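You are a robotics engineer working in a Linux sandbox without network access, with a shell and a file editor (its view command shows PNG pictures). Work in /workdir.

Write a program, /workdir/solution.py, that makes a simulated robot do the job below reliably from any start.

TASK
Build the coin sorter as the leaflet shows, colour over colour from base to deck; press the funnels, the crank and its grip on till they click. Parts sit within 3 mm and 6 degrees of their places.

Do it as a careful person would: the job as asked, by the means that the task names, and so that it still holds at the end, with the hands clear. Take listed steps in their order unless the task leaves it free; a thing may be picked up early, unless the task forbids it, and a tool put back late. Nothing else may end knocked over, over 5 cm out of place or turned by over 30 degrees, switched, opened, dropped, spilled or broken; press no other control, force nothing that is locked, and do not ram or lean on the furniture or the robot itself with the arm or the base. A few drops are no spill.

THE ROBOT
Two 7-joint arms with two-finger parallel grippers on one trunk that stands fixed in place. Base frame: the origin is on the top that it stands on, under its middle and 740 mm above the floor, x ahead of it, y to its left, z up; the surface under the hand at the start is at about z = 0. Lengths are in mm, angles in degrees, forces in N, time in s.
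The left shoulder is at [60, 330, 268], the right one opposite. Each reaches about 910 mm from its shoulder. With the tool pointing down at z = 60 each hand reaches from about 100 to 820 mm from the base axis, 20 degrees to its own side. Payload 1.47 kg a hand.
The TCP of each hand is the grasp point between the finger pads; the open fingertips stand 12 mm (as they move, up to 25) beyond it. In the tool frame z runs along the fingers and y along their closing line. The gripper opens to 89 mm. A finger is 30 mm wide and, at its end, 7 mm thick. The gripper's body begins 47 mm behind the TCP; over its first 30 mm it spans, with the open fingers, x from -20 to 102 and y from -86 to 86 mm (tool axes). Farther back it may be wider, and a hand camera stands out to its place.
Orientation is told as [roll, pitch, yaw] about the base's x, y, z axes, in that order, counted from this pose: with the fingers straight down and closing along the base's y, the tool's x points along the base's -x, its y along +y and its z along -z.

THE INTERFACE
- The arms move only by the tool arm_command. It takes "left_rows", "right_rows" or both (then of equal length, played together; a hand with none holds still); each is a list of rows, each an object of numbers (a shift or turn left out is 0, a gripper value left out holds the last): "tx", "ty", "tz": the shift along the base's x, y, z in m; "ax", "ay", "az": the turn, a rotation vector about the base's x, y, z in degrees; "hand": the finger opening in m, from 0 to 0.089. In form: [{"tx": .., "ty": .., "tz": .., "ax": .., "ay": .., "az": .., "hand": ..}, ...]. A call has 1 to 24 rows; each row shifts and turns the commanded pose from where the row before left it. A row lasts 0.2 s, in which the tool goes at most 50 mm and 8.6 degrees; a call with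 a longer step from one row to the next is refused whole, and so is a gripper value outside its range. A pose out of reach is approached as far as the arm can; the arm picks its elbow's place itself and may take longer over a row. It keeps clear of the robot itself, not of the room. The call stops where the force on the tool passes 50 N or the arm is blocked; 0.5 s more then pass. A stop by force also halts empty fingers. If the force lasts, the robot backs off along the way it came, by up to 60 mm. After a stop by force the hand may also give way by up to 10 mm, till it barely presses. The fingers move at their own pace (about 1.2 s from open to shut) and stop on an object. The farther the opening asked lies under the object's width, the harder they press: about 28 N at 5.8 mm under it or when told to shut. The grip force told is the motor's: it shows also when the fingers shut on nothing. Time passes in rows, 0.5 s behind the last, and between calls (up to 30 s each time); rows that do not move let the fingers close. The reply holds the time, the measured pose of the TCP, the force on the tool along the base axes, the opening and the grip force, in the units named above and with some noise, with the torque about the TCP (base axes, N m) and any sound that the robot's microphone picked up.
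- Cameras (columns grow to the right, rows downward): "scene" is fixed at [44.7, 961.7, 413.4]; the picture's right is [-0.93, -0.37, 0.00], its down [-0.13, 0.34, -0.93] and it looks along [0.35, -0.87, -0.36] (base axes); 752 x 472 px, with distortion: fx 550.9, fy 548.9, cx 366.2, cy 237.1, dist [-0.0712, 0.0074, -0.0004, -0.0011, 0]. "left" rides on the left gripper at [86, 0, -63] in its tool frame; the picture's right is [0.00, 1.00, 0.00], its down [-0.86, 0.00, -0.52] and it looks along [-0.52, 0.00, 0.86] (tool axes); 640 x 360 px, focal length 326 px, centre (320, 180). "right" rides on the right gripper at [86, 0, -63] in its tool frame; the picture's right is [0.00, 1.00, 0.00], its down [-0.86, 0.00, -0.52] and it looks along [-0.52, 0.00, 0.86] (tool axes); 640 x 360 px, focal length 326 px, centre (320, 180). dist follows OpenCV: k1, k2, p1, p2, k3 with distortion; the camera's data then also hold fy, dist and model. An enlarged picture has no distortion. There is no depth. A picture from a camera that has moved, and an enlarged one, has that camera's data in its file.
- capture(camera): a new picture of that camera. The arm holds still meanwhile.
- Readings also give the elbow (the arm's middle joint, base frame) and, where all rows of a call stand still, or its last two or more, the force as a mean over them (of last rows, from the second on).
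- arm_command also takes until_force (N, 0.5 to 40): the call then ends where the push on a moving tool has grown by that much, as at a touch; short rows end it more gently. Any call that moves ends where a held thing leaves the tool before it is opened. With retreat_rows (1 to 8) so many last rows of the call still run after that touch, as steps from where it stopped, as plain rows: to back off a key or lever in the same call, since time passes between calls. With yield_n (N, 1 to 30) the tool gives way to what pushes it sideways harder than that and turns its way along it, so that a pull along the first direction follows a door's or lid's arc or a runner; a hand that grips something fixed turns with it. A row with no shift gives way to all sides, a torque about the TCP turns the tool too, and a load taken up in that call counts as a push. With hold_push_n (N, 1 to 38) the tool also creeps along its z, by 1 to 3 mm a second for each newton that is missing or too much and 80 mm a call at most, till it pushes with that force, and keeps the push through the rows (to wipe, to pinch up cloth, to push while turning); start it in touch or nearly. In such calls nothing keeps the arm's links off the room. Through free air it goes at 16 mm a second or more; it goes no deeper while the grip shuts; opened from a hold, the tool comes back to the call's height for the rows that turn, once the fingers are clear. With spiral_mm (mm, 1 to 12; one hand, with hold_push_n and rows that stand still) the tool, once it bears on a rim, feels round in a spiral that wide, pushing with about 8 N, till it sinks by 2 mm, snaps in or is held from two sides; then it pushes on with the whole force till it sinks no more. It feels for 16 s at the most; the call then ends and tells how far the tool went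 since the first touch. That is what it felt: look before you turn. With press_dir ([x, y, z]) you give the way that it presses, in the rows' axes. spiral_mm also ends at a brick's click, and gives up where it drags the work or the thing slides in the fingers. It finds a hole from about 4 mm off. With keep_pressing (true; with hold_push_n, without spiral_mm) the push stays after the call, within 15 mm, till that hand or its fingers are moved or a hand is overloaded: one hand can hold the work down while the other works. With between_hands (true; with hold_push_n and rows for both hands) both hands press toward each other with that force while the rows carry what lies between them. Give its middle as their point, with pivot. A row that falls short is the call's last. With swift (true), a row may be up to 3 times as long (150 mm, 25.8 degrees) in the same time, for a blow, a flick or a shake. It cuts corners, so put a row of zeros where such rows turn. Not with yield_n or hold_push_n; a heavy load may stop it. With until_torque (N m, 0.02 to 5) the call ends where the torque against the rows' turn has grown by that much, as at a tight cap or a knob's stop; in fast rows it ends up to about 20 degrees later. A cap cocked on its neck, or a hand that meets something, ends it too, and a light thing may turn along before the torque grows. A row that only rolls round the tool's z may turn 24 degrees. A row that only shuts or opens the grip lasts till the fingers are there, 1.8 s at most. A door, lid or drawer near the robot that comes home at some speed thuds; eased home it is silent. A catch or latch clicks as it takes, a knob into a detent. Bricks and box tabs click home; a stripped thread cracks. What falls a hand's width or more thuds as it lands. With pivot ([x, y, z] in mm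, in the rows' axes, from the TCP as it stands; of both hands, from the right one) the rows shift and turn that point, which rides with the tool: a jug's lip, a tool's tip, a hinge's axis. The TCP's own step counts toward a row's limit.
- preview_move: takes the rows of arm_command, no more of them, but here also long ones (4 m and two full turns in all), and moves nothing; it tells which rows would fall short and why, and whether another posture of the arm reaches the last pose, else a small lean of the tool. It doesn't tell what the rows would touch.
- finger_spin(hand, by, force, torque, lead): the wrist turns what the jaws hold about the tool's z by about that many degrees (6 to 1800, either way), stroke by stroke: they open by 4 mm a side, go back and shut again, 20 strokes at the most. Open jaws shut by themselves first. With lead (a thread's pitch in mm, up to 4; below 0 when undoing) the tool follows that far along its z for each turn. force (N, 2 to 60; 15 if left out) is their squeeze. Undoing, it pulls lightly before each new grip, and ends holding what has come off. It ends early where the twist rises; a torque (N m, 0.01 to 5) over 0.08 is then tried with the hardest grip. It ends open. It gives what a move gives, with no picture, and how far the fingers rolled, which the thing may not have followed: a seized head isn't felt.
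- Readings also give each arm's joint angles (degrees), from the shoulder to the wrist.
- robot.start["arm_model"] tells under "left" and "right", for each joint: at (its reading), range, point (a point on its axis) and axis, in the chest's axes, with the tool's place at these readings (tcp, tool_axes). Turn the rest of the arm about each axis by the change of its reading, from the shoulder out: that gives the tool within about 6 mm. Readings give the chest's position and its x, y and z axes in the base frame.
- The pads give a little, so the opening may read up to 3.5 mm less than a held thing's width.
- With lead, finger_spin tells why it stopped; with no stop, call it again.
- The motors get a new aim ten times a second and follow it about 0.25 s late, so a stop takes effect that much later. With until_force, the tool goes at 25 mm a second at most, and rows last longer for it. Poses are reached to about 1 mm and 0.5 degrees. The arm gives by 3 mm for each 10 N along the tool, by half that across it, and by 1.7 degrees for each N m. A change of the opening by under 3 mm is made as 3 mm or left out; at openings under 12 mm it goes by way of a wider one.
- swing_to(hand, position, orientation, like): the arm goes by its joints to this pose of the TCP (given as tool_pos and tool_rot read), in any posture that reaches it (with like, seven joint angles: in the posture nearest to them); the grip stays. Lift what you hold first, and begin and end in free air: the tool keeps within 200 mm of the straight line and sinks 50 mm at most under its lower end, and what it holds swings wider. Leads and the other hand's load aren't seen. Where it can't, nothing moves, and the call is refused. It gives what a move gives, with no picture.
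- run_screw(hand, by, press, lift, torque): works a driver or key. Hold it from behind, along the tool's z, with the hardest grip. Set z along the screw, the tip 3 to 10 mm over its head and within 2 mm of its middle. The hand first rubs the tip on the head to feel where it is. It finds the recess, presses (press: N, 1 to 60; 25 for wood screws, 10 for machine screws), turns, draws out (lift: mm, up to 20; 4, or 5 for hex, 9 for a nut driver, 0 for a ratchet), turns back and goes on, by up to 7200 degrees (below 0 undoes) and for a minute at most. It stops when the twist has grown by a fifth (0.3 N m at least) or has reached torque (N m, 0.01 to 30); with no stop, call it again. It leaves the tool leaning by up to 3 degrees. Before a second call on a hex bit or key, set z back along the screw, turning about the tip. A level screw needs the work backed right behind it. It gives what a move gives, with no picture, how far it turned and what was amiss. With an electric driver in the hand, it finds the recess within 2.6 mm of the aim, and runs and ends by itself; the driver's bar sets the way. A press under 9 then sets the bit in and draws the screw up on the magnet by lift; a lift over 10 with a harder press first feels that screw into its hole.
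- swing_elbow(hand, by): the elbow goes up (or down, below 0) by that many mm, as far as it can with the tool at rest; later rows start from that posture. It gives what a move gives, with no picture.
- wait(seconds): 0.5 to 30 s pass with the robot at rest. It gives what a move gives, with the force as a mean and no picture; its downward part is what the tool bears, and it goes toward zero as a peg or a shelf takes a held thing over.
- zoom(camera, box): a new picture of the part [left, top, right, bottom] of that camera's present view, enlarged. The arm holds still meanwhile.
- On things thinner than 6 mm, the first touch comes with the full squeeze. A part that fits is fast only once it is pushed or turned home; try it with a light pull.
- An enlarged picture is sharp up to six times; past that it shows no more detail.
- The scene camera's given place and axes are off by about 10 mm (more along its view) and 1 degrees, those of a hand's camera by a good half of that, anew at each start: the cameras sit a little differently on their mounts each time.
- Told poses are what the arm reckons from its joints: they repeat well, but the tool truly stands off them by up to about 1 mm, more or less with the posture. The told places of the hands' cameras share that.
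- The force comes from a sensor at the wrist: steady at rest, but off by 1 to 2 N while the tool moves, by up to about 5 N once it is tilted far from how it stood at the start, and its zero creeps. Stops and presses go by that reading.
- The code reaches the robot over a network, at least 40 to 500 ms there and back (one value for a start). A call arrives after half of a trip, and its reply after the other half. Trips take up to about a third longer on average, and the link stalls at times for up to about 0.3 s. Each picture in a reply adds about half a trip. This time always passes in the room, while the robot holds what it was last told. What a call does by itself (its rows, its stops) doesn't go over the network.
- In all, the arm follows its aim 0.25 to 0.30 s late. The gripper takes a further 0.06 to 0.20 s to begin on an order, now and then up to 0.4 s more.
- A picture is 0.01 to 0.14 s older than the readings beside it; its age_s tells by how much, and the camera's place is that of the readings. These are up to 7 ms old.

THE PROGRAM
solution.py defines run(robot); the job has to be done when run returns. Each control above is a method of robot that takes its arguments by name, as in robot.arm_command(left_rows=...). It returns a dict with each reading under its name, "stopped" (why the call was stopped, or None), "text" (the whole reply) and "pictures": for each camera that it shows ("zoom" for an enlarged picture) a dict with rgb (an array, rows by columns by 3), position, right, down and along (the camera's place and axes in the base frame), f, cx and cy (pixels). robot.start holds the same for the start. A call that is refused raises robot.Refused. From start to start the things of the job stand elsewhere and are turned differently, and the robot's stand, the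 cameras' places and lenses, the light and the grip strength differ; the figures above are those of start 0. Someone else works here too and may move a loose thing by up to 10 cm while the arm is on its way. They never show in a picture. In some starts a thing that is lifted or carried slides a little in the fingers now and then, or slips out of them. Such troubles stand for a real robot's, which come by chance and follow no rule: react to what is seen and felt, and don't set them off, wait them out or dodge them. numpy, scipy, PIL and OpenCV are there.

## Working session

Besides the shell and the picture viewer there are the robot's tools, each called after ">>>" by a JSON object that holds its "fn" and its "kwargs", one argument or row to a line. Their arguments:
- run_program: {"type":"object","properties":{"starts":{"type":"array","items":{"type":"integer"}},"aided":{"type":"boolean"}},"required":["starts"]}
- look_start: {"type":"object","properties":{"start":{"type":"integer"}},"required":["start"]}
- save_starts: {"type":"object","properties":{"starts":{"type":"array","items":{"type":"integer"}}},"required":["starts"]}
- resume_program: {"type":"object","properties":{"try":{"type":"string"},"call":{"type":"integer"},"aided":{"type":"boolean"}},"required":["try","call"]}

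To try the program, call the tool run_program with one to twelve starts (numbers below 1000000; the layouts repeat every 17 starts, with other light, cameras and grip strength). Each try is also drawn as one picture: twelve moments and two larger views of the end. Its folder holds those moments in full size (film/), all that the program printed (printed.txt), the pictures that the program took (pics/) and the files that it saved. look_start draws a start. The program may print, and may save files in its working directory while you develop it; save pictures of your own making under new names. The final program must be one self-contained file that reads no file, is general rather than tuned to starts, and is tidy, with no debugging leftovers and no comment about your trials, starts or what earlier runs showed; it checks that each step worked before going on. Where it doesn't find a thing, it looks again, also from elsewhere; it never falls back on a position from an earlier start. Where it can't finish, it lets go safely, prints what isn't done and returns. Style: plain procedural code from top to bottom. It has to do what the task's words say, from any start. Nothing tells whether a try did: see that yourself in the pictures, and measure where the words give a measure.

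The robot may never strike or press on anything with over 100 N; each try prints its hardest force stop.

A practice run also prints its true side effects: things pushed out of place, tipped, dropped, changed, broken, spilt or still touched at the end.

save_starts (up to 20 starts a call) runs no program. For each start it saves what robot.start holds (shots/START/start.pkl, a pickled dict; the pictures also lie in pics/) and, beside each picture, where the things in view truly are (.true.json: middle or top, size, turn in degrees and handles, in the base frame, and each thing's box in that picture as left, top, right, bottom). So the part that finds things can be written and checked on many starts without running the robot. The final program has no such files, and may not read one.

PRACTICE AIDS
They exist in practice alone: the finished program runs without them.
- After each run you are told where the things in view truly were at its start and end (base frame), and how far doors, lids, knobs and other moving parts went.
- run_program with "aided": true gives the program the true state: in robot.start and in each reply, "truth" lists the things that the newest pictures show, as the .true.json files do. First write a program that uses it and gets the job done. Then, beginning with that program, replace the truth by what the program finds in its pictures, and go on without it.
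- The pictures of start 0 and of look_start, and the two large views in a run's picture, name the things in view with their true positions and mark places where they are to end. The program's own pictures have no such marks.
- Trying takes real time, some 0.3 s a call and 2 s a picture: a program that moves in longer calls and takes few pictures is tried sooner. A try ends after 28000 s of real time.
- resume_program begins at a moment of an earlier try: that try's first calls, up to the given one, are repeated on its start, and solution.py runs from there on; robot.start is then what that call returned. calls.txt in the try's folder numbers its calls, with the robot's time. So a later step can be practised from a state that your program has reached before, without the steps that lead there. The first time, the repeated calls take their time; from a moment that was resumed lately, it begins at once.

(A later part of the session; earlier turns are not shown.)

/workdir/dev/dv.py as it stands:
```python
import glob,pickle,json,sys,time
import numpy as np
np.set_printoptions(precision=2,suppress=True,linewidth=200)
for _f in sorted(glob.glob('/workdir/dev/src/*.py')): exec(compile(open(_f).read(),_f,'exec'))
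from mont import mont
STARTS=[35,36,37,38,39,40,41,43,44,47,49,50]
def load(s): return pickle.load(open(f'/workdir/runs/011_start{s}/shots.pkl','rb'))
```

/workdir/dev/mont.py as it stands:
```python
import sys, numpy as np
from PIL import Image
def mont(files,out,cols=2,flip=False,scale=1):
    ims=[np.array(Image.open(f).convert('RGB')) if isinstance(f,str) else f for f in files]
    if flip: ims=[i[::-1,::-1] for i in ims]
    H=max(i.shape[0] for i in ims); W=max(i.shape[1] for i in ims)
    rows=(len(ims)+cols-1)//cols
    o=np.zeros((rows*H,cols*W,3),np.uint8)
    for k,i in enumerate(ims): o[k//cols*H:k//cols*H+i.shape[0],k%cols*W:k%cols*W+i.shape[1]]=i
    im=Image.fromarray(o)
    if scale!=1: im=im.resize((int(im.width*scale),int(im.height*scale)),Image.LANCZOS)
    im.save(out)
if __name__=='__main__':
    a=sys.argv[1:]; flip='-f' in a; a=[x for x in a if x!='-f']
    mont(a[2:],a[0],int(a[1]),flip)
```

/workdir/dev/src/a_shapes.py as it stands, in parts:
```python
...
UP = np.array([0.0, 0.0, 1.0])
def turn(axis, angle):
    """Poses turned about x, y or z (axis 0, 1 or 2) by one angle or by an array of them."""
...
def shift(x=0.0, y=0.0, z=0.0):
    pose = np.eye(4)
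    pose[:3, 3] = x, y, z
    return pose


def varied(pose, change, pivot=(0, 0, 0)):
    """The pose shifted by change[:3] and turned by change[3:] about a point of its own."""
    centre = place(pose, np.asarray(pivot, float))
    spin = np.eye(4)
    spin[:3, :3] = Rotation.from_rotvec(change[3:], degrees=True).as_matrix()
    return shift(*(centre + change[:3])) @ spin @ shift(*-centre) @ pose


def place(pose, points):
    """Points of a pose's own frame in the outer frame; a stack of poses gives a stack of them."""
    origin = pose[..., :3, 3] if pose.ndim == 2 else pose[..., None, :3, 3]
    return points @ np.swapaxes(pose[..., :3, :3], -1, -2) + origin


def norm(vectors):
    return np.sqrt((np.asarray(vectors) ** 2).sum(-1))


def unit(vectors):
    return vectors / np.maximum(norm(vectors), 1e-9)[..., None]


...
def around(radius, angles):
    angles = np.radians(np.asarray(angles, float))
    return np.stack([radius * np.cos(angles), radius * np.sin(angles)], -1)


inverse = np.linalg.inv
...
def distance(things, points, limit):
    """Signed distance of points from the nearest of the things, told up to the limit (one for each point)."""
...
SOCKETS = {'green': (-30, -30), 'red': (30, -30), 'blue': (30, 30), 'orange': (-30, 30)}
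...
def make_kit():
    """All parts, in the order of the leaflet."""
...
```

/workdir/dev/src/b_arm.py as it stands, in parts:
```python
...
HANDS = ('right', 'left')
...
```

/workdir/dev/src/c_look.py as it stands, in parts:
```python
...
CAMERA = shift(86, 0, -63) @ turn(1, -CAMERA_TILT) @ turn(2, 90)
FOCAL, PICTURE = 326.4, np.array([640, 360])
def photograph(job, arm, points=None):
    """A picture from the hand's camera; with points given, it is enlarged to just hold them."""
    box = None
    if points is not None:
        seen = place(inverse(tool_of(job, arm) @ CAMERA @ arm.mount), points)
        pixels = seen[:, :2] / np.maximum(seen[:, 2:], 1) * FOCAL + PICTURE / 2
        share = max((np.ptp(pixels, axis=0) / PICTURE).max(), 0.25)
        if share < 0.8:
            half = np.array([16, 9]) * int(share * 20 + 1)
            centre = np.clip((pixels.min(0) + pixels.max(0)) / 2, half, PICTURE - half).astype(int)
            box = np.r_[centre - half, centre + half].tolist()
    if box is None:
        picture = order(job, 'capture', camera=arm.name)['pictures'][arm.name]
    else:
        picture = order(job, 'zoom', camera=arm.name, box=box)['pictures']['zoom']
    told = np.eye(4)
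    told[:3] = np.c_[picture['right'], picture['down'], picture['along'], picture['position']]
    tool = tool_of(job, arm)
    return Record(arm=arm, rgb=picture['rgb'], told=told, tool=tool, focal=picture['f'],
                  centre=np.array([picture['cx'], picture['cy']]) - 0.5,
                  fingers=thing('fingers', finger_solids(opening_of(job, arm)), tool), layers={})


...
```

View /tmp/a.png

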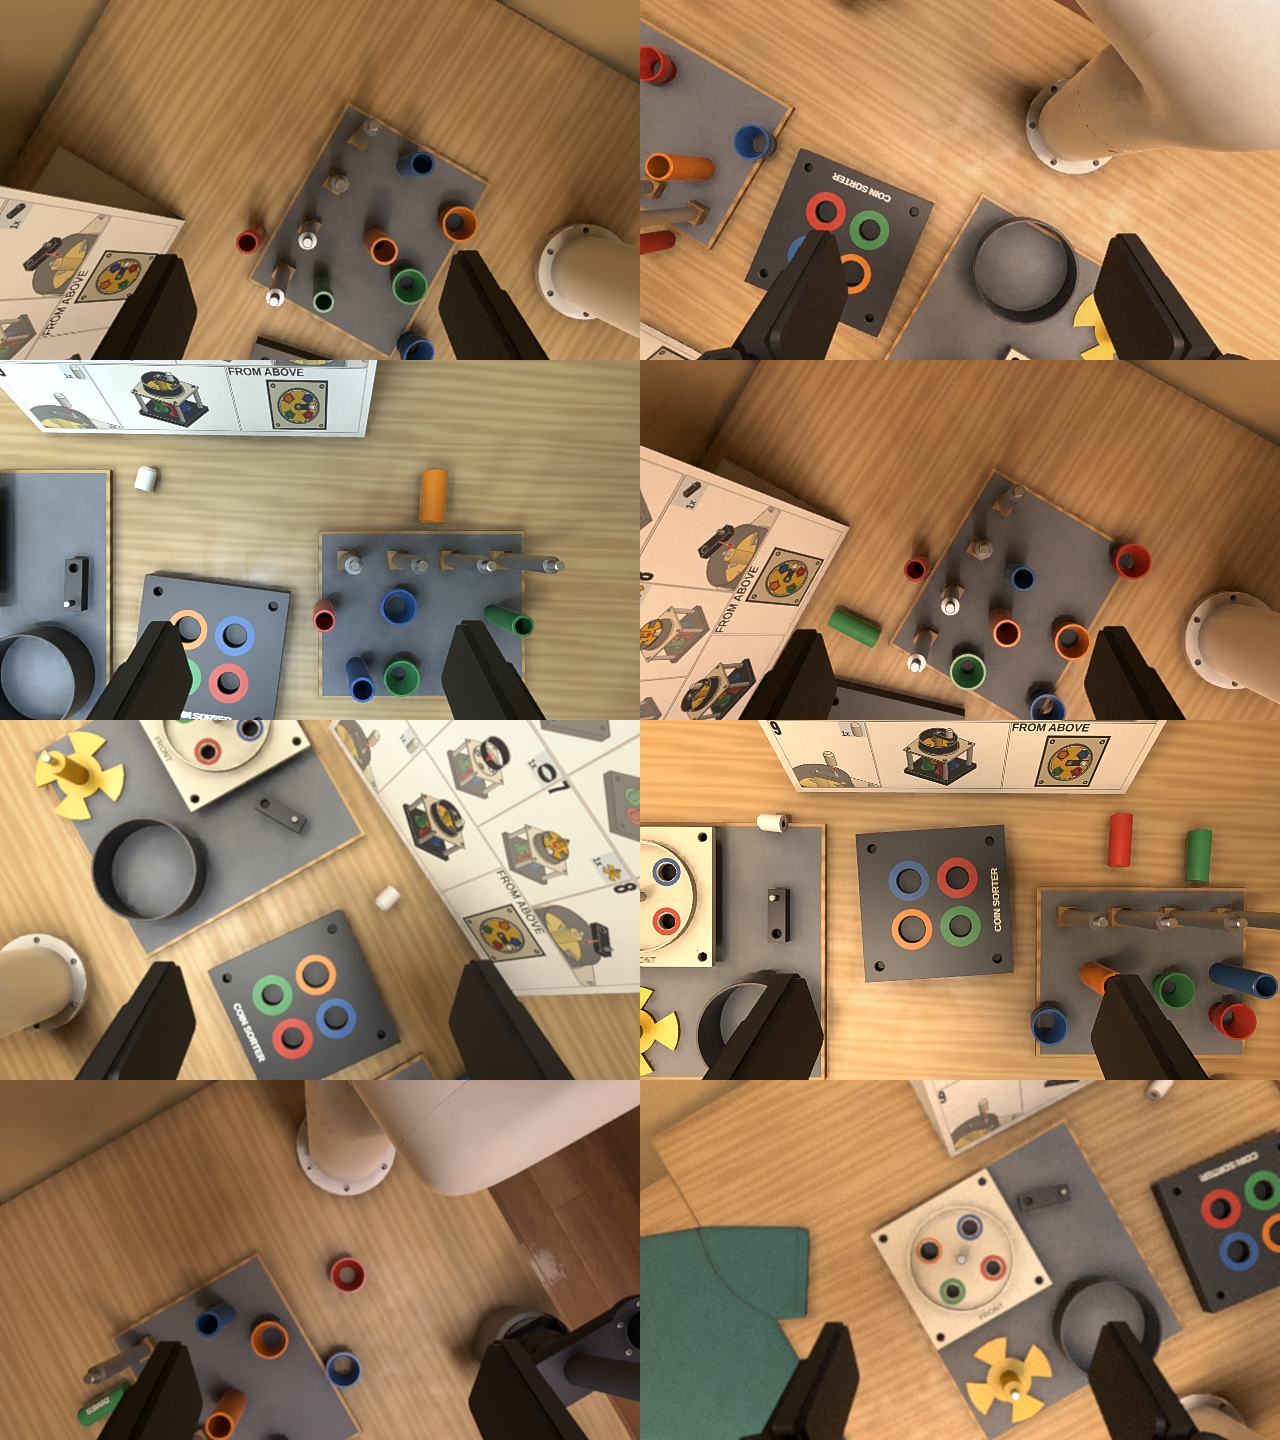

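```bash
cd /workdir/dev && cat > src/d_fit.py <<'E'
# ---------------------------------------------------------------- fitting models to pictures

def camera_of(shot):
    return shot.told @ shot.arm.mount


def project(shot, points, camera=None):
    camera = camera_of(shot) if camera is None else camera
    seen = (points - camera[:3, 3]) @ camera[:3, :3]
    return seen[..., :2] / np.maximum(seen[..., 2:], 1) * shot.focal + shot.centre


def in_picture(pixels, border=3):
    return ((pixels > border) & (pixels < PICTURE - 1 - border)).all(-1)


def creases_of(item):
    """Points along the edges of a model: place, direction, the two faces' normals, and how the edge bends."""
    spacing = max(3.0, norm(item.high - item.low) / 40)
    rows = []

    def add(*fields):
        count = max(len(field) for field in fields if np.ndim(field) == 2)
        rows.append(np.hstack([np.broadcast_to(field, (count, np.shape(field)[-1])) for field in fields]))

    def circle(centre, radius, before, after, bend):
        count = max(12, int(2 * np.pi * radius / spacing))
        out = np.c_[around(1, np.arange(count) * 360 / count), np.zeros(count)]
        add(centre + radius * out, np.cross(UP, out), before[0] * out + before[1] * UP,
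            after[0] * out + after[1] * UP, [bend])

    def line(a, b, before, after, bend):
        count = int(norm(b - a) / spacing) + 1
        add(a + (np.arange(count)[:, None] + 0.5) / count * (b - a), unit(b - a), before, after, [bend])

    for solid in item.solids:
        following = np.roll(solid.outline, -1, 0)
        normals = unit(following - solid.outline) @ [[0, -1], [1, 0]]
        for a, b, before, after in zip(solid.outline, following, np.roll(normals, 1, 0), normals):
            bend = np.degrees(np.arctan2(before[0] * after[1] - before[1] * after[0], before @ after))
            if solid.axis is None:
                bottom, top, side = solid.low[2], solid.high[2], np.r_[after, 0]
                line(np.r_[a, top], np.r_[b, top], side, UP, 90)
                line(np.r_[a, bottom], np.r_[b, bottom], side, -UP, 90)
                line(np.r_[a, bottom], np.r_[a, top], np.r_[before, 0], side, bend)
            elif a[0] > 0:
                circle(np.r_[solid.axis, a[1]], a[0], before, after, bend)
    for x, y, z, radius in item.marks:
        face = (0, np.sign(z - item.low[2] - 0.1))
        circle(np.array([x, y, z]), radius, face, face, 90)
    return np.vstack(rows)


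def contours(item, eye):
    """Points and directions of the lines that a model shows to an eye, all in the model's own frame."""
    if not hasattr(item, 'creases'):
        item.creases = creases_of(item)
    points, directions, before, after, bend = np.split(item.creases, [3, 6, 9, 12], axis=1)
    facing = np.c_[((eye - points) * before).sum(1), ((eye - points) * after).sum(1)] > 0
    shown = (facing.all(1) & (np.abs(bend[:, 0]) > 60)) | ((facing.sum(1) == 1) & (bend[:, 0] > 0))
    points, directions = [points[shown]], [directions[shown]]
    for solid in (solid for solid in item.solids if solid.axis is not None):
        towards = eye[:2] - solid.axis
        for a, b in zip(solid.outline, np.roll(solid.outline, -1, 0)):
            outward, upward = b[1] - a[1], a[0] - b[0]
            cosine = (outward * a[0] + upward * (a[1] - eye[2])) / max(outward * norm(towards), 1e-9)
            if outward > 2 and abs(cosine) < 0.95:
                for side in (-1, 1):
                    out = around(1, np.degrees(np.arctan2(towards[1], towards[0]) + side * np.arccos(cosine)))
                    ends = np.r_[solid.axis + a[0] * out, a[1]], np.r_[solid.axis + b[0] * out, b[1]]
                    points.append(np.linspace(*ends, int(outward / 3) + 3)[1:-1])
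                    directions.append(np.tile(unit(ends[1] - ends[0]), (len(points[-1]), 1)))
    return np.vstack(points), np.vstack(directions)


def unhidden(shot, points, things):
    """Which of the points the picture shows, past the things and the fingers."""
    eye = camera_of(shot)[:3, 3]
    shown = in_picture(project(shot, points)) & (points[:, 2] > -3)
    rays = points[shown, None] + unit(eye - points[shown])[:, None] * (np.linspace(1.2, 12, 45) ** 2)[:, None]
    near = np.linspace(points[shown], eye, 60)[:-4].swapaxes(0, 1)
    shown[shown] = (distance(things, rays, 0.0).min(1) > -0.2) & (distance([shot.fingers], near, 3.0).min(1) > 2)
    return shown


def shown_contours(shot, item, pose, things=()):
    points, directions = contours(item, place(inverse(pose), camera_of(shot)[:3, 3]))
    shown = unhidden(shot, place(pose, points), [Record(**{**vars(item), 'pose': pose}), *things])
    return points[shown], directions[shown]


def picture_lines(shot, pose, points, directions):
    """Where contour points lie in the picture, and which way they run there."""
    pixels = project(shot, place(pose, points))
    return pixels, unit(project(shot, place(pose, points + 0.1 * directions)) - pixels)


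def sample(layer, pixels):
    spots = pixels.reshape(-1, pixels.shape[-2], 2).astype(np.float32)
    values = cv2.remap(layer, spots, None, cv2.INTER_LINEAR, borderMode=cv2.BORDER_REPLICATE)
    return values.reshape(pixels.shape[:-1] + layer.shape[2:])


def tones(shot):
    """The picture, smoothed, on a scale on which edges count alike in light and shade."""
    if 'tones' not in shot.layers:
        shot.layers['tones'] = np.log(cv2.GaussianBlur(shot.rgb.astype(np.float32), (0, 0), 0.9) + 25)
    return shot.layers['tones']


def edges_near(shot, pixels, along, width):
    """For each point of a line, the offset across it of the likeliest edge; NaN where there is none."""
    across = along @ [[0, 1], [-1, 0]]
    offsets = np.arange(-width - 1.5, width + 1.6, 0.5)
    strip = pixels[:, None] + offsets[:, None] * across[:, None]
    behind, here, ahead = (sample(tones(shot), strip + step * along[:, None]) for step in (-1.5, 0, 1.5))
    mean = (behind + here + ahead) / 3
    strength = norm(mean[:, 2:] - mean[:, :-2])
    askew = norm(ahead - behind)[:, 2:-2] / 3
    left, peak, right = strength[:, :-2], strength[:, 1:-1], strength[:, 2:]
    offsets = offsets[2:-2] + 0.25 * np.clip((left - right) / np.minimum(left + right - 2 * peak, -1e-6), -1, 1)
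    merit = np.sqrt(np.minimum(peak, 0.4)) * np.exp(-(offsets / width) ** 2)
    merit *= (peak >= left) & (peak >= right) & (peak > 0.035) & (askew < 0.5 * peak)
    best = np.arange(len(pixels)), merit.argmax(1)
    return np.where(merit[best] > 0, offsets[best], np.nan)


def fit(item, pose, shots, slack, things=(), axes=np.eye(3), widths=(5, 3, 2, 1.5), mount_slack=()):
    """Shift and turn a model until its contours lie on the edges in the pictures.

    slack tells how far it may be off, in mm along the axes and in degrees about them. With mount_slack,
    the mount of the pictures' camera is put right as well. Gives the pose and the share of the contours found.
    """
    arm, mount = shots[0].arm, shots[0].arm.mount
    spread = np.r_[slack, mount_slack]

    def state(scaled):
        change = scaled * spread
        if len(mount_slack):
            arm.mount = varied(mount, change[6:])
        return varied(pose, np.r_[axes @ change[:3], axes @ change[3:6]], item.middle)

    def misses(scaled, matches):
        moved = state(scaled)
        return [((project(shot, place(moved, points)) - edges) * across).sum(1)
                for shot, points, edges, across in matches]

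    scaled, lines, share = np.zeros(len(spread)), [], 0.0
    for round_, width in enumerate(widths):
        moved, matches = state(scaled), []
        if round_ in (0, 2):
            lines = [(shot, *shown_contours(shot, item, moved, things)) for shot in shots]
            lines = [line for line in lines if len(line[1]) > 8]
        for shot, points, directions in lines:
            pixels, along = picture_lines(shot, moved, points, directions)
            offsets, across = edges_near(shot, pixels, along, width), along @ [[0, 1], [-1, 0]]
            found = np.isfinite(offsets)
            matches.append((shot, points[found], (pixels + offsets[:, None] * across)[found], across[found]))
        if sum(len(match[1]) for match in matches) < 8:
            return moved, 0.0
        for _ in range(3):
            miss = np.concatenate(misses(scaled, matches))
            slopes = np.array([np.concatenate(misses(scaled + step, matches)) - miss
                               for step in 1e-3 * np.eye(len(spread))]) / 1e-3
            weights = min(1, 40 * len(matches) / len(miss)) / (1 + (3 * miss / width) ** 2) / (width / 3) ** 2
            scaled -= np.linalg.solve(slopes * weights @ slopes.T + np.eye(len(spread)),
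                                      slopes * weights @ miss + scaled)
        share = (np.abs(np.concatenate(misses(scaled, matches))) < 1).sum() / sum(len(line[1]) for line in lines)
    return state(scaled), share
E
cat >> dv.py <<'E'
NAMES={'dime':'green','cent':'red','nickel':'blue','quarter':'orange'}
def truth_name(n):
    w=n.split()
    if w[0] in NAMES: return NAMES[w[0]]+' '+w[-1]
    return {'sorter base':'base','sorter pillar':'pillar','sorting deck':'deck','sorter crank':'crank','crank grip':'grip','coin sorter leaflet':'leaflet'}.get(n,n)
def truth_kit(truth):
    kit=make_kit()
    for t in truth:
        n=truth_name(t['name']); p=next((p for p in kit if p.name==n and p.pose is None),None)
        if p is None: continue
        p.truth=t
        R=turn(2,t['yaw'])
        if t['tilt']>60: R=R@turn(0,90)
        p.pose=shift(*t['centre'])@R@shift(*-p.middle)
        if t['tilt']==0: p.pose[2,3]=t['foot_top_z'][0]
    return kit
def draw(shot,items,k=2,things=(),im=None,col=(0,255,255)):
    if im is None: im=cv2.resize(shot.rgb,None,fx=k,fy=k,interpolation=cv2.INTER_CUBIC)
    for it in items:
        if it.pose is None: continue
        P,_=shown_contours(shot,it,it.pose,[t for t in things if t is not it and t.pose is not None])
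        for u in (project(shot,place(it.pose,P))+.5)*k-.5: cv2.circle(im,(int(u[0]*16),int(u[1]*16)),12,col,-1,cv2.LINE_AA,4)
    return im
E
cat > t2.py <<'E'
from dv import *
import copy
for s in STARTS[:8]:
    D=load(s); kit=truth_kit(D['truth']); base=kit[0]
    for h,shots in D['cal'].items():
      out=f'{s} {h:5s}'
      for mode in('told','read','mixed'):
        arm=shots[0].arm; arm.mount=np.eye(4); S=[copy.copy(x) for x in shots]
        for x in S:
            if mode=='read': x.told=x.later@CAMERA
            if mode=='mixed': x.told=x.told.copy(); x.told[:3,3]=x.later[:3,3]+x.told[:3,:3]@CAMERA[:3,:3].T@CAMERA[:3,3]
        t=time.time()
        pose=base.pose
        for w in((24,16,12,8),(8,5,3,2,1.5)):
            pose,q=fit(base,pose,S,[5,5,.01,.01,.01,3],widths=w,mount_slack=[4,4,10,1,1,1])
        # per-view residual shift
        d=np.array([(fit(base,pose,[x],[3,3,.01,.01,.01,2],widths=(3,2,1.5))[0]-pose)[:2,3] for x in S])
        out+=f' | {mode} {(pose-base.pose)[:2,3]} q{q:.2f} sc{np.sqrt((d**2).mean()):.2f}'
      print(out,arm.mount[:3,3],round(time.time()-t,1))
E
python t2.py
```

```text
35 left  | told [0.74 1.28] q0.66 sc0.21 | read [-0.35 -0.53] q0.63 sc0.26 | mixed [-0.13 -0.55] q0.68 sc0.12 [-5.34 -0.44  5.59] 0.3
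35 right | told [-0.3  -1.19] q0.78 sc0.22 | read [ 0.35 -1.31] q0.75 sc0.26 | mixed [ 0.46 -1.22] q0.76 sc0.22 [-0.75 -1.77 -6.98] 0.3
36 left  | told [ 1.99 -1.07] q0.83 sc0.13 | read [0.75 0.24] q0.79 sc0.17 | mixed [0.89 0.26] q0.76 sc0.22 [-3.94  7.52 -4.84] 0.3
36 right | told [0.08 0.5 ] q0.78 sc0.22 | read [-0.38 -0.63] q0.80 sc0.19 | mixed [-0.22 -0.47] q0.76 sc0.24 [6.7  0.16 1.81] 0.3
37 left  | told [-0.63  1.25] q0.78 sc0.15 | read [-0.18  0.32] q0.79 sc0.12 | mixed [-0.09  0.12] q0.80 sc0.12 [0.7  3.22 1.07] 0.3
37 right | told [ 0.23 -0.07] q0.77 sc0.21 | read [0.28 0.79] q0.80 sc0.14 | mixed [0.33 0.66] q0.80 sc0.14 [-6.91  0.52  1.47] 0.3
38 left  | told [-0.13  0.23] q0.69 sc0.30 | read [0.98 0.14] q0.79 sc0.10 | mixed [1.17 0.75] q0.74 sc0.24 [-3.24  3.37 -6.47] 0.3
38 right | told [2.04 1.  ] q0.75 sc0.21 | read [1.33 0.55] q0.86 sc0.10 | mixed [1.53 1.03] q0.77 sc0.20 [ 1.   -3.08 -2.95] 0.3
39 left  | told [-1.58  0.87] q0.80 sc0.22 | read [-0.08 -0.28] q0.85 sc0.10 | mixed [-0.16 -0.23] q0.84 sc0.11 [5.11 1.38 6.66] 0.3
39 right | told [-0.02 -0.55] q0.84 sc0.15 | read [-0.08  0.13] q0.82 sc0.09 | mixed [-0.05  0.2 ] q0.83 sc0.09 [-0.63 -3.43 -4.42] 0.3
40 left  | told [-1.97 -0.15] q0.77 sc0.34 | read [-0.64  0.69] q0.73 sc0.25 | mixed [-0.53  0.76] q0.73 sc0.35 [-2.8   4.92  3.78] 0.3
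40 right | told [0.67 0.26] q0.67 sc0.20 | read [ 0.14 -0.01] q0.70 sc0.13 | mixed [0.13 0.12] q0.67 sc0.15 [-1.75  4.   -1.8 ] 0.3
41 left  | told [0.68 0.01] q0.70 sc0.32 | read [ 0.25 -1.6 ] q0.70 sc0.29 | mixed [ 0.14 -1.51] q0.75 sc0.26 [-3.21  1.33 10.04] 0.4
41 right | told [-0.94 -0.89] q0.83 sc0.16 | read [-0.45 -0.62] q0.72 sc0.33 | mixed [-0.28 -0.62] q0.75 sc0.30 [0.92 1.09 5.26] 0.4
43 left  | told [ 0.47 -0.06] q0.74 sc0.16 | read [0.05 1.06] q0.76 sc0.13 | mixed [0.02 0.99] q0.77 sc0.10 [-2.97  3.93 -2.69] 0.4
43 right | told [0.57 0.8 ] q0.69 sc0.24 | read [0.28 0.42] q0.76 sc0.07 | mixed [0.3  0.28] q0.77 sc0.08 [-5.97 -1.2   4.47] 0.4
```

```bash
cd /workdir/dev && cat > t3.py <<'E'
from dv import *
A=[];B=[]
for s in STARTS:
    D=load(s)
    for h,shots in D['cal'].items():
        for x in shots:
            d=inverse(x.tool)@x.later; A.append(np.r_[d[:3,3],Rotation.from_matrix(d[:3,:3]).as_rotvec(degrees=True)])
            d=x.later@inverse(x.aim); B.append(np.r_[(x.later-x.aim)[:3,3],Rotation.from_matrix(d[:3,:3]).as_rotvec(degrees=True)])
print(np.std(A,0),np.abs(A).max(0)); print(np.mean(B,0),np.std(B,0),np.abs(B).max(0))
E
python t3.py
python - <<'E'
s=open('/workdir/dev/src/c_look.py').read()
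s=s.replace("""    told = np.eye(4)
    told[:3] = np.c_[picture['right'], picture['down'], picture['along'], picture['position']]
""","").replace("told=told, ","")
open('/workdir/dev/src/c_look.py','w').write(s)
s=open('/workdir/dev/src/d_fit.py').read()
s=s.replace("return shot.told @ shot.arm.mount","return shot.tool @ CAMERA @ shot.arm.mount")
s=s.replace('''def project(shot, points, camera=None):
    camera = camera_of(shot) if camera is None else camera
''','''def project(shot, points):
    camera = camera_of(shot)
''')
open('/workdir/dev/src/d_fit.py','w').write(s)
E
cat >> dv.py <<'E'
def loadcal(s):
    D=load(s); D['kit']=kit=truth_kit(D['truth'])
    for h,S in D['cal'].items():
        pose=kit[0].pose
        for w in((24,16,12,8),(8,5,3,2,1.5)): pose,q=fit(kit[0],pose,S,[5,5,.01,.01,.01,3],widths=w,mount_slack=[6,6,8,1,1,1])
    return D
E
cat > t4.py <<'E'
from dv import *
import matplotlib; matplotlib.use('Agg'); import matplotlib.pyplot as plt
fig,ax=plt.subplots(2,2,figsize=(16,13)); ax=ax.ravel()
col={'green':'g','red':'r','blue':'b','orange':'orange','yellow':'y','cream':'pink','dark':'k','steel':'c'}
for s in STARTS:
    D=loadcal(s); kit=[p for p in D['kit'] if p.pose is not None]
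    for h in HANDS:
        S=[x for x in D['survey'] if x.arm.name==h]
        G=np.mgrid[100:550:10,-400:600:10,0:1].reshape(3,-1).T.astype(float)
        px=np.concatenate([sample(x.rgb,project(x,G[unhidden(x,G,[])])[None])[0] for x in S]).astype(float)+4
        L=np.log(px); c=np.c_[L[:,0]-L[:,1],L[:,2]-L[:,1]]
        w=c[(c[:,0]-c[:,1])>np.quantile(c[:,0]-c[:,1],.45)]; wood=np.median(w,0); lum=np.median(L[:,1])
        print(s,h,wood,np.exp(lum).round())
        for x in S:
            im=np.log(cv2.GaussianBlur(x.rgb,(0,0),1).astype(np.float32)+4)
            u=project(x,G[unhidden(x,G,kit)])[None]; v=sample(im,u)[0]; lum=np.median(v[:,1]); v=v[::40]
            ax[0].plot(v[:,0]-v[:,1]-wood[0],v[:,2]-v[:,1]-wood[1],'.',c='brown',ms=2)
            ax[2].plot(v[:,0]-v[:,2]-wood[0]+wood[1],v[:,1]-lum,'.',c='brown',ms=2)
            for p in kit:
                if p.truth['tilt'] not in(0,90): continue
                P=place(p.pose,p.skin); P=P[unhidden(x,P,kit)]
                if len(P)<20: continue
                v=sample(im,project(x,P)[None])[0]; v=v[np.random.choice(len(v),6)]
                k=1 if p.colour in('cream','dark','steel') else 0
                ax[k].plot(v[:,0]-v[:,1]-wood[0],v[:,2]-v[:,1]-wood[1],'.',c=col[p.colour],ms=3)
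                if k: ax[3].plot(v[:,0]-v[:,2]-wood[0]+wood[1],v[:,1]-lum,'.',c=col[p.colour],ms=3)
                if p.kind in('base','deck'):
                    for cn,xy in SOCKETS.items():
                        P=place(p.pose,np.c_[xy+around(21 if p.kind=='base' else 15,[0,120,240]),[p.marks[0][2]]*3]); P=P[unhidden(x,P,kit)]
                        if len(P): v=sample(im,project(x,P)[None])[0]; ax[0].plot(v[:,0]-v[:,1]-wood[0],v[:,2]-v[:,1]-wood[1],'x',c=col[cn],ms=3)
for a in ax: a.grid()
plt.tight_layout(); plt.savefig('/tmp/a.png',dpi=90)
E
python t4.py 2>&1 | tail -30
```

```text
[0.22 0.24 0.22 0.09 0.07 0.1 ] [0.91 1.   1.01 0.33 0.4  0.29]
[ 0.07  0.02 -0.01 -0.    0.02  0.02] [0.29 0.35 0.21 0.12 0.12 0.12] [1.37 1.1  0.48 0.31 0.29 0.3 ]
Traceback (most recent call last):
  File "/workdir/dev/t4.py", line 2, in <module>
    import matplotlib; matplotlib.use('Agg'); import matplotlib.pyplot as plt
    ^^^^^^^^^^^^^^^^^
ModuleNotFoundError: No module named 'matplotlib'
```

```bash
cd /workdir/dev && cat > plot.py <<'E'
import numpy as np, cv2
C={'g':(0,160,0),'r':(255,0,0),'b':(0,0,255),'orange':(255,140,0),'y':(200,200,0),'pink':(255,0,255),'k':(0,0,0),'c':(0,200,200),'brown':(120,80,60)}
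class Ax:
    def __init__(s,x0,x1,y0,y1,W=700,H=560,g=.5):
        s.b=x0,x1,y0,y1; s.im=np.full((H,W,3),255,np.uint8)
        for x in np.arange(np.ceil(x0/g)*g,x1,g): u=s.p(x,0); cv2.line(s.im,(u[0],0),(u[0],H),(210,)*3); cv2.putText(s.im,f'{x:g}',(u[0],H-3),0,.4,(0,0,0))
        for y in np.arange(np.ceil(y0/g)*g,y1,g): u=s.p(0,y); cv2.line(s.im,(0,u[1]),(W,u[1]),(210,)*3); cv2.putText(s.im,f'{y:g}',(0,u[1]),0,.4,(0,0,0))
    def p(s,x,y): x0,x1,y0,y1=s.b; return int((x-x0)/(x1-x0)*s.im.shape[1]),int((y1-y)/(y1-y0)*s.im.shape[0])
    def plot(s,X,Y,m='.',c='k',ms=2):
        for x,y in zip(X,Y):
            if m=='x': cv2.drawMarker(s.im,s.p(x,y),C[c],cv2.MARKER_TILTED_CROSS,5)
            else: cv2.circle(s.im,s.p(x,y),1,C[c],-1)
E
sed -i 's/^import matplotlib.*/from plot import Ax/; s/^fig,ax=.*/ax=[Ax(-1.6,2,-1.5,1.8),Ax(-.8,.6,-.6,1,g=.2),Ax(-1.5,1,-2.5,1.2),Ax(-1.5,1,-2.5,1.2)]/; s/^for a in ax: a.grid()//; s/^plt.tight.*/mont([a.im for a in ax],"\/tmp\/a.png",2)/' t4.py
sed -i 's/^def load(s): .*/def load(s):\n    D=pickle.load(open(f"\/workdir\/runs\/011_start{s}\/shots.pkl","rb"))\n    for S in D["cal"].values():\n        for x in S: x.tool=x.later\n    return D/' dv.py
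python t4.py 2>&1 | paste - - 
```

```text
35 right [ 0.26 -0.41] 113.0	35 left [ 0.26 -0.4 ] 138.0
36 right [ 0.24 -0.39] 140.0	36 left [ 0.28 -0.39] 142.0
37 right [ 0.21 -0.41] 132.0	37 left [ 0.24 -0.41] 162.0
38 right [ 0.11 -0.27] 145.0	38 left [ 0.21 -0.3 ] 136.0
39 right [ 0.34 -0.44] 127.0	39 left [ 0.27 -0.38] 145.0
40 right [ 0.21 -0.37] 141.0	40 left [ 0.23 -0.33] 129.0
41 right [ 0.29 -0.45] 137.0	41 left [ 0.23 -0.37] 165.0
43 right [ 0.29 -0.37] 113.0	43 left [ 0.22 -0.29] 121.0
44 right [ 0.32 -0.43] 107.0	44 left [ 0.28 -0.38] 126.0
47 right [ 0.24 -0.41] 132.0	47 left [ 0.22 -0.38] 143.0
49 right [ 0.3  -0.41] 109.0	49 left [ 0.23 -0.33] 128.0
50 right [ 0.22 -0.4 ] 101.0	50 left [ 0.21 -0.35] 115.0
```

View /tmp/a.png

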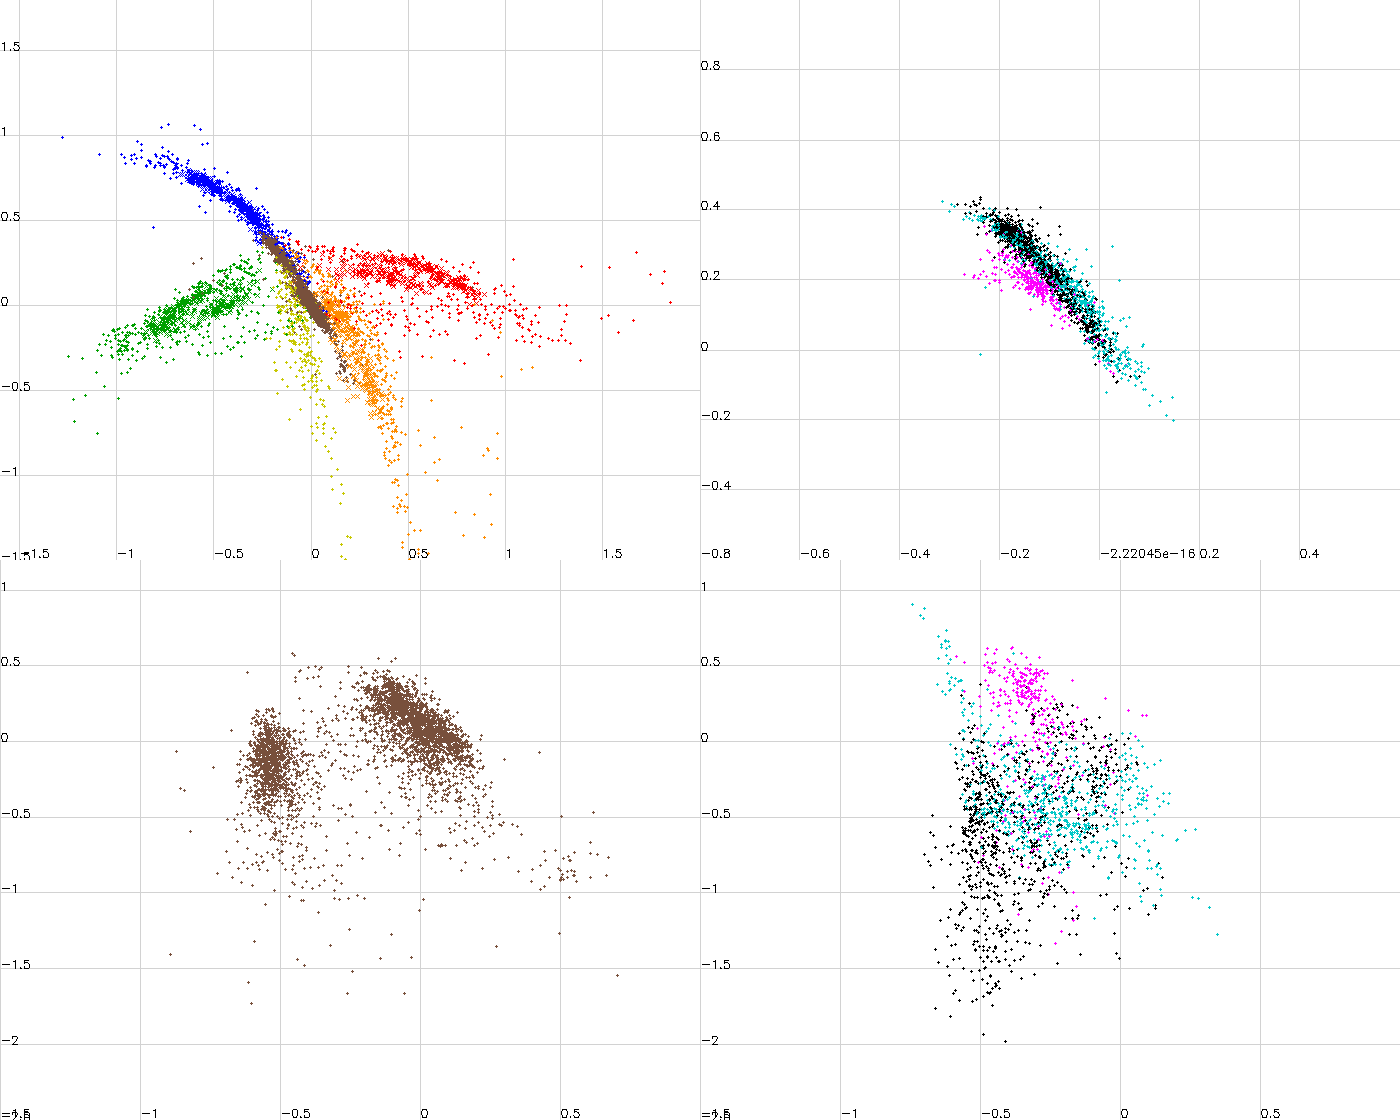

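```bash
cd /workdir/dev && cat > t5.py <<'E'
from dv import *
from plot import Ax
ax=[Ax(-20,80,0,1,g=10),Ax(-60,300,0,1,g=20)]
for a in ax:
    for y in np.arange(0,1,.1): u=a.p(0,y); cv2.line(a.im,(0,u[1]),(700,u[1]),(210,)*3)
col={'green':'g','red':'r','blue':'b','orange':'orange','yellow':'y','cream':'pink','dark':'k','steel':'c'}
def pl(v,c,m='.'):
    h=(v[:,0]+60)%360-60
    for a in ax: a.plot(h,v[:,1],m,c=c)
for s in STARTS:
    D=loadcal(s); kit=[p for p in D['kit'] if p.pose is not None]
    for h in HANDS:
        S=[x for x in D['survey'] if x.arm.name==h]
        G=np.mgrid[100:550:10,-400:600:10,0:1].reshape(3,-1).T.astype(float)
        px=np.concatenate([sample(x.rgb,project(x,G[unhidden(x,G,[])])[None])[0] for x in S]).astype(float)+1
        c=np.log(px/px[:,1:2]); w=c[(c[:,0]-c[:,2])>np.quantile(c[:,0]-c[:,2],.45)]; gain=np.exp(np.array([.19,0,-.33])-np.median(w,0))
        for x in S+D['cal'][h][1:3]:
            im=cv2.cvtColor((cv2.GaussianBlur(x.rgb,(0,0),1)*gain/255).astype(np.float32),cv2.COLOR_RGB2HSV)
            u=project(x,G[unhidden(x,G,kit)])[None]
            pl(sample(im,u.round())[0][::30],'brown')
            for p in kit:
                if p.truth['tilt'] not in(0,90) or p.colour in('dark','steel'): continue
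                P=place(p.pose,p.skin); P=P[unhidden(x,P,kit)]
                if len(P)<20: continue
                v=sample(im,project(x,P)[None].round())[0]; pl(v[np.random.choice(len(v),5)],col[p.colour])
            for p in kit:
                if p.kind in('base','deck'):
                    for cn,xy in SOCKETS.items():
                        P=place(p.pose,np.c_[xy+around(21 if p.kind=='base' else 15,[0,120,240]),[p.marks[0][2]]*3]); P=P[unhidden(x,P,kit)]
                        if len(P): pl(sample(im,project(x,P)[None].round())[0],col[cn],'x')
mont([a.im for a in ax],'/tmp/a.png',2)
E
python t5.py
```

```text
(no output)
```

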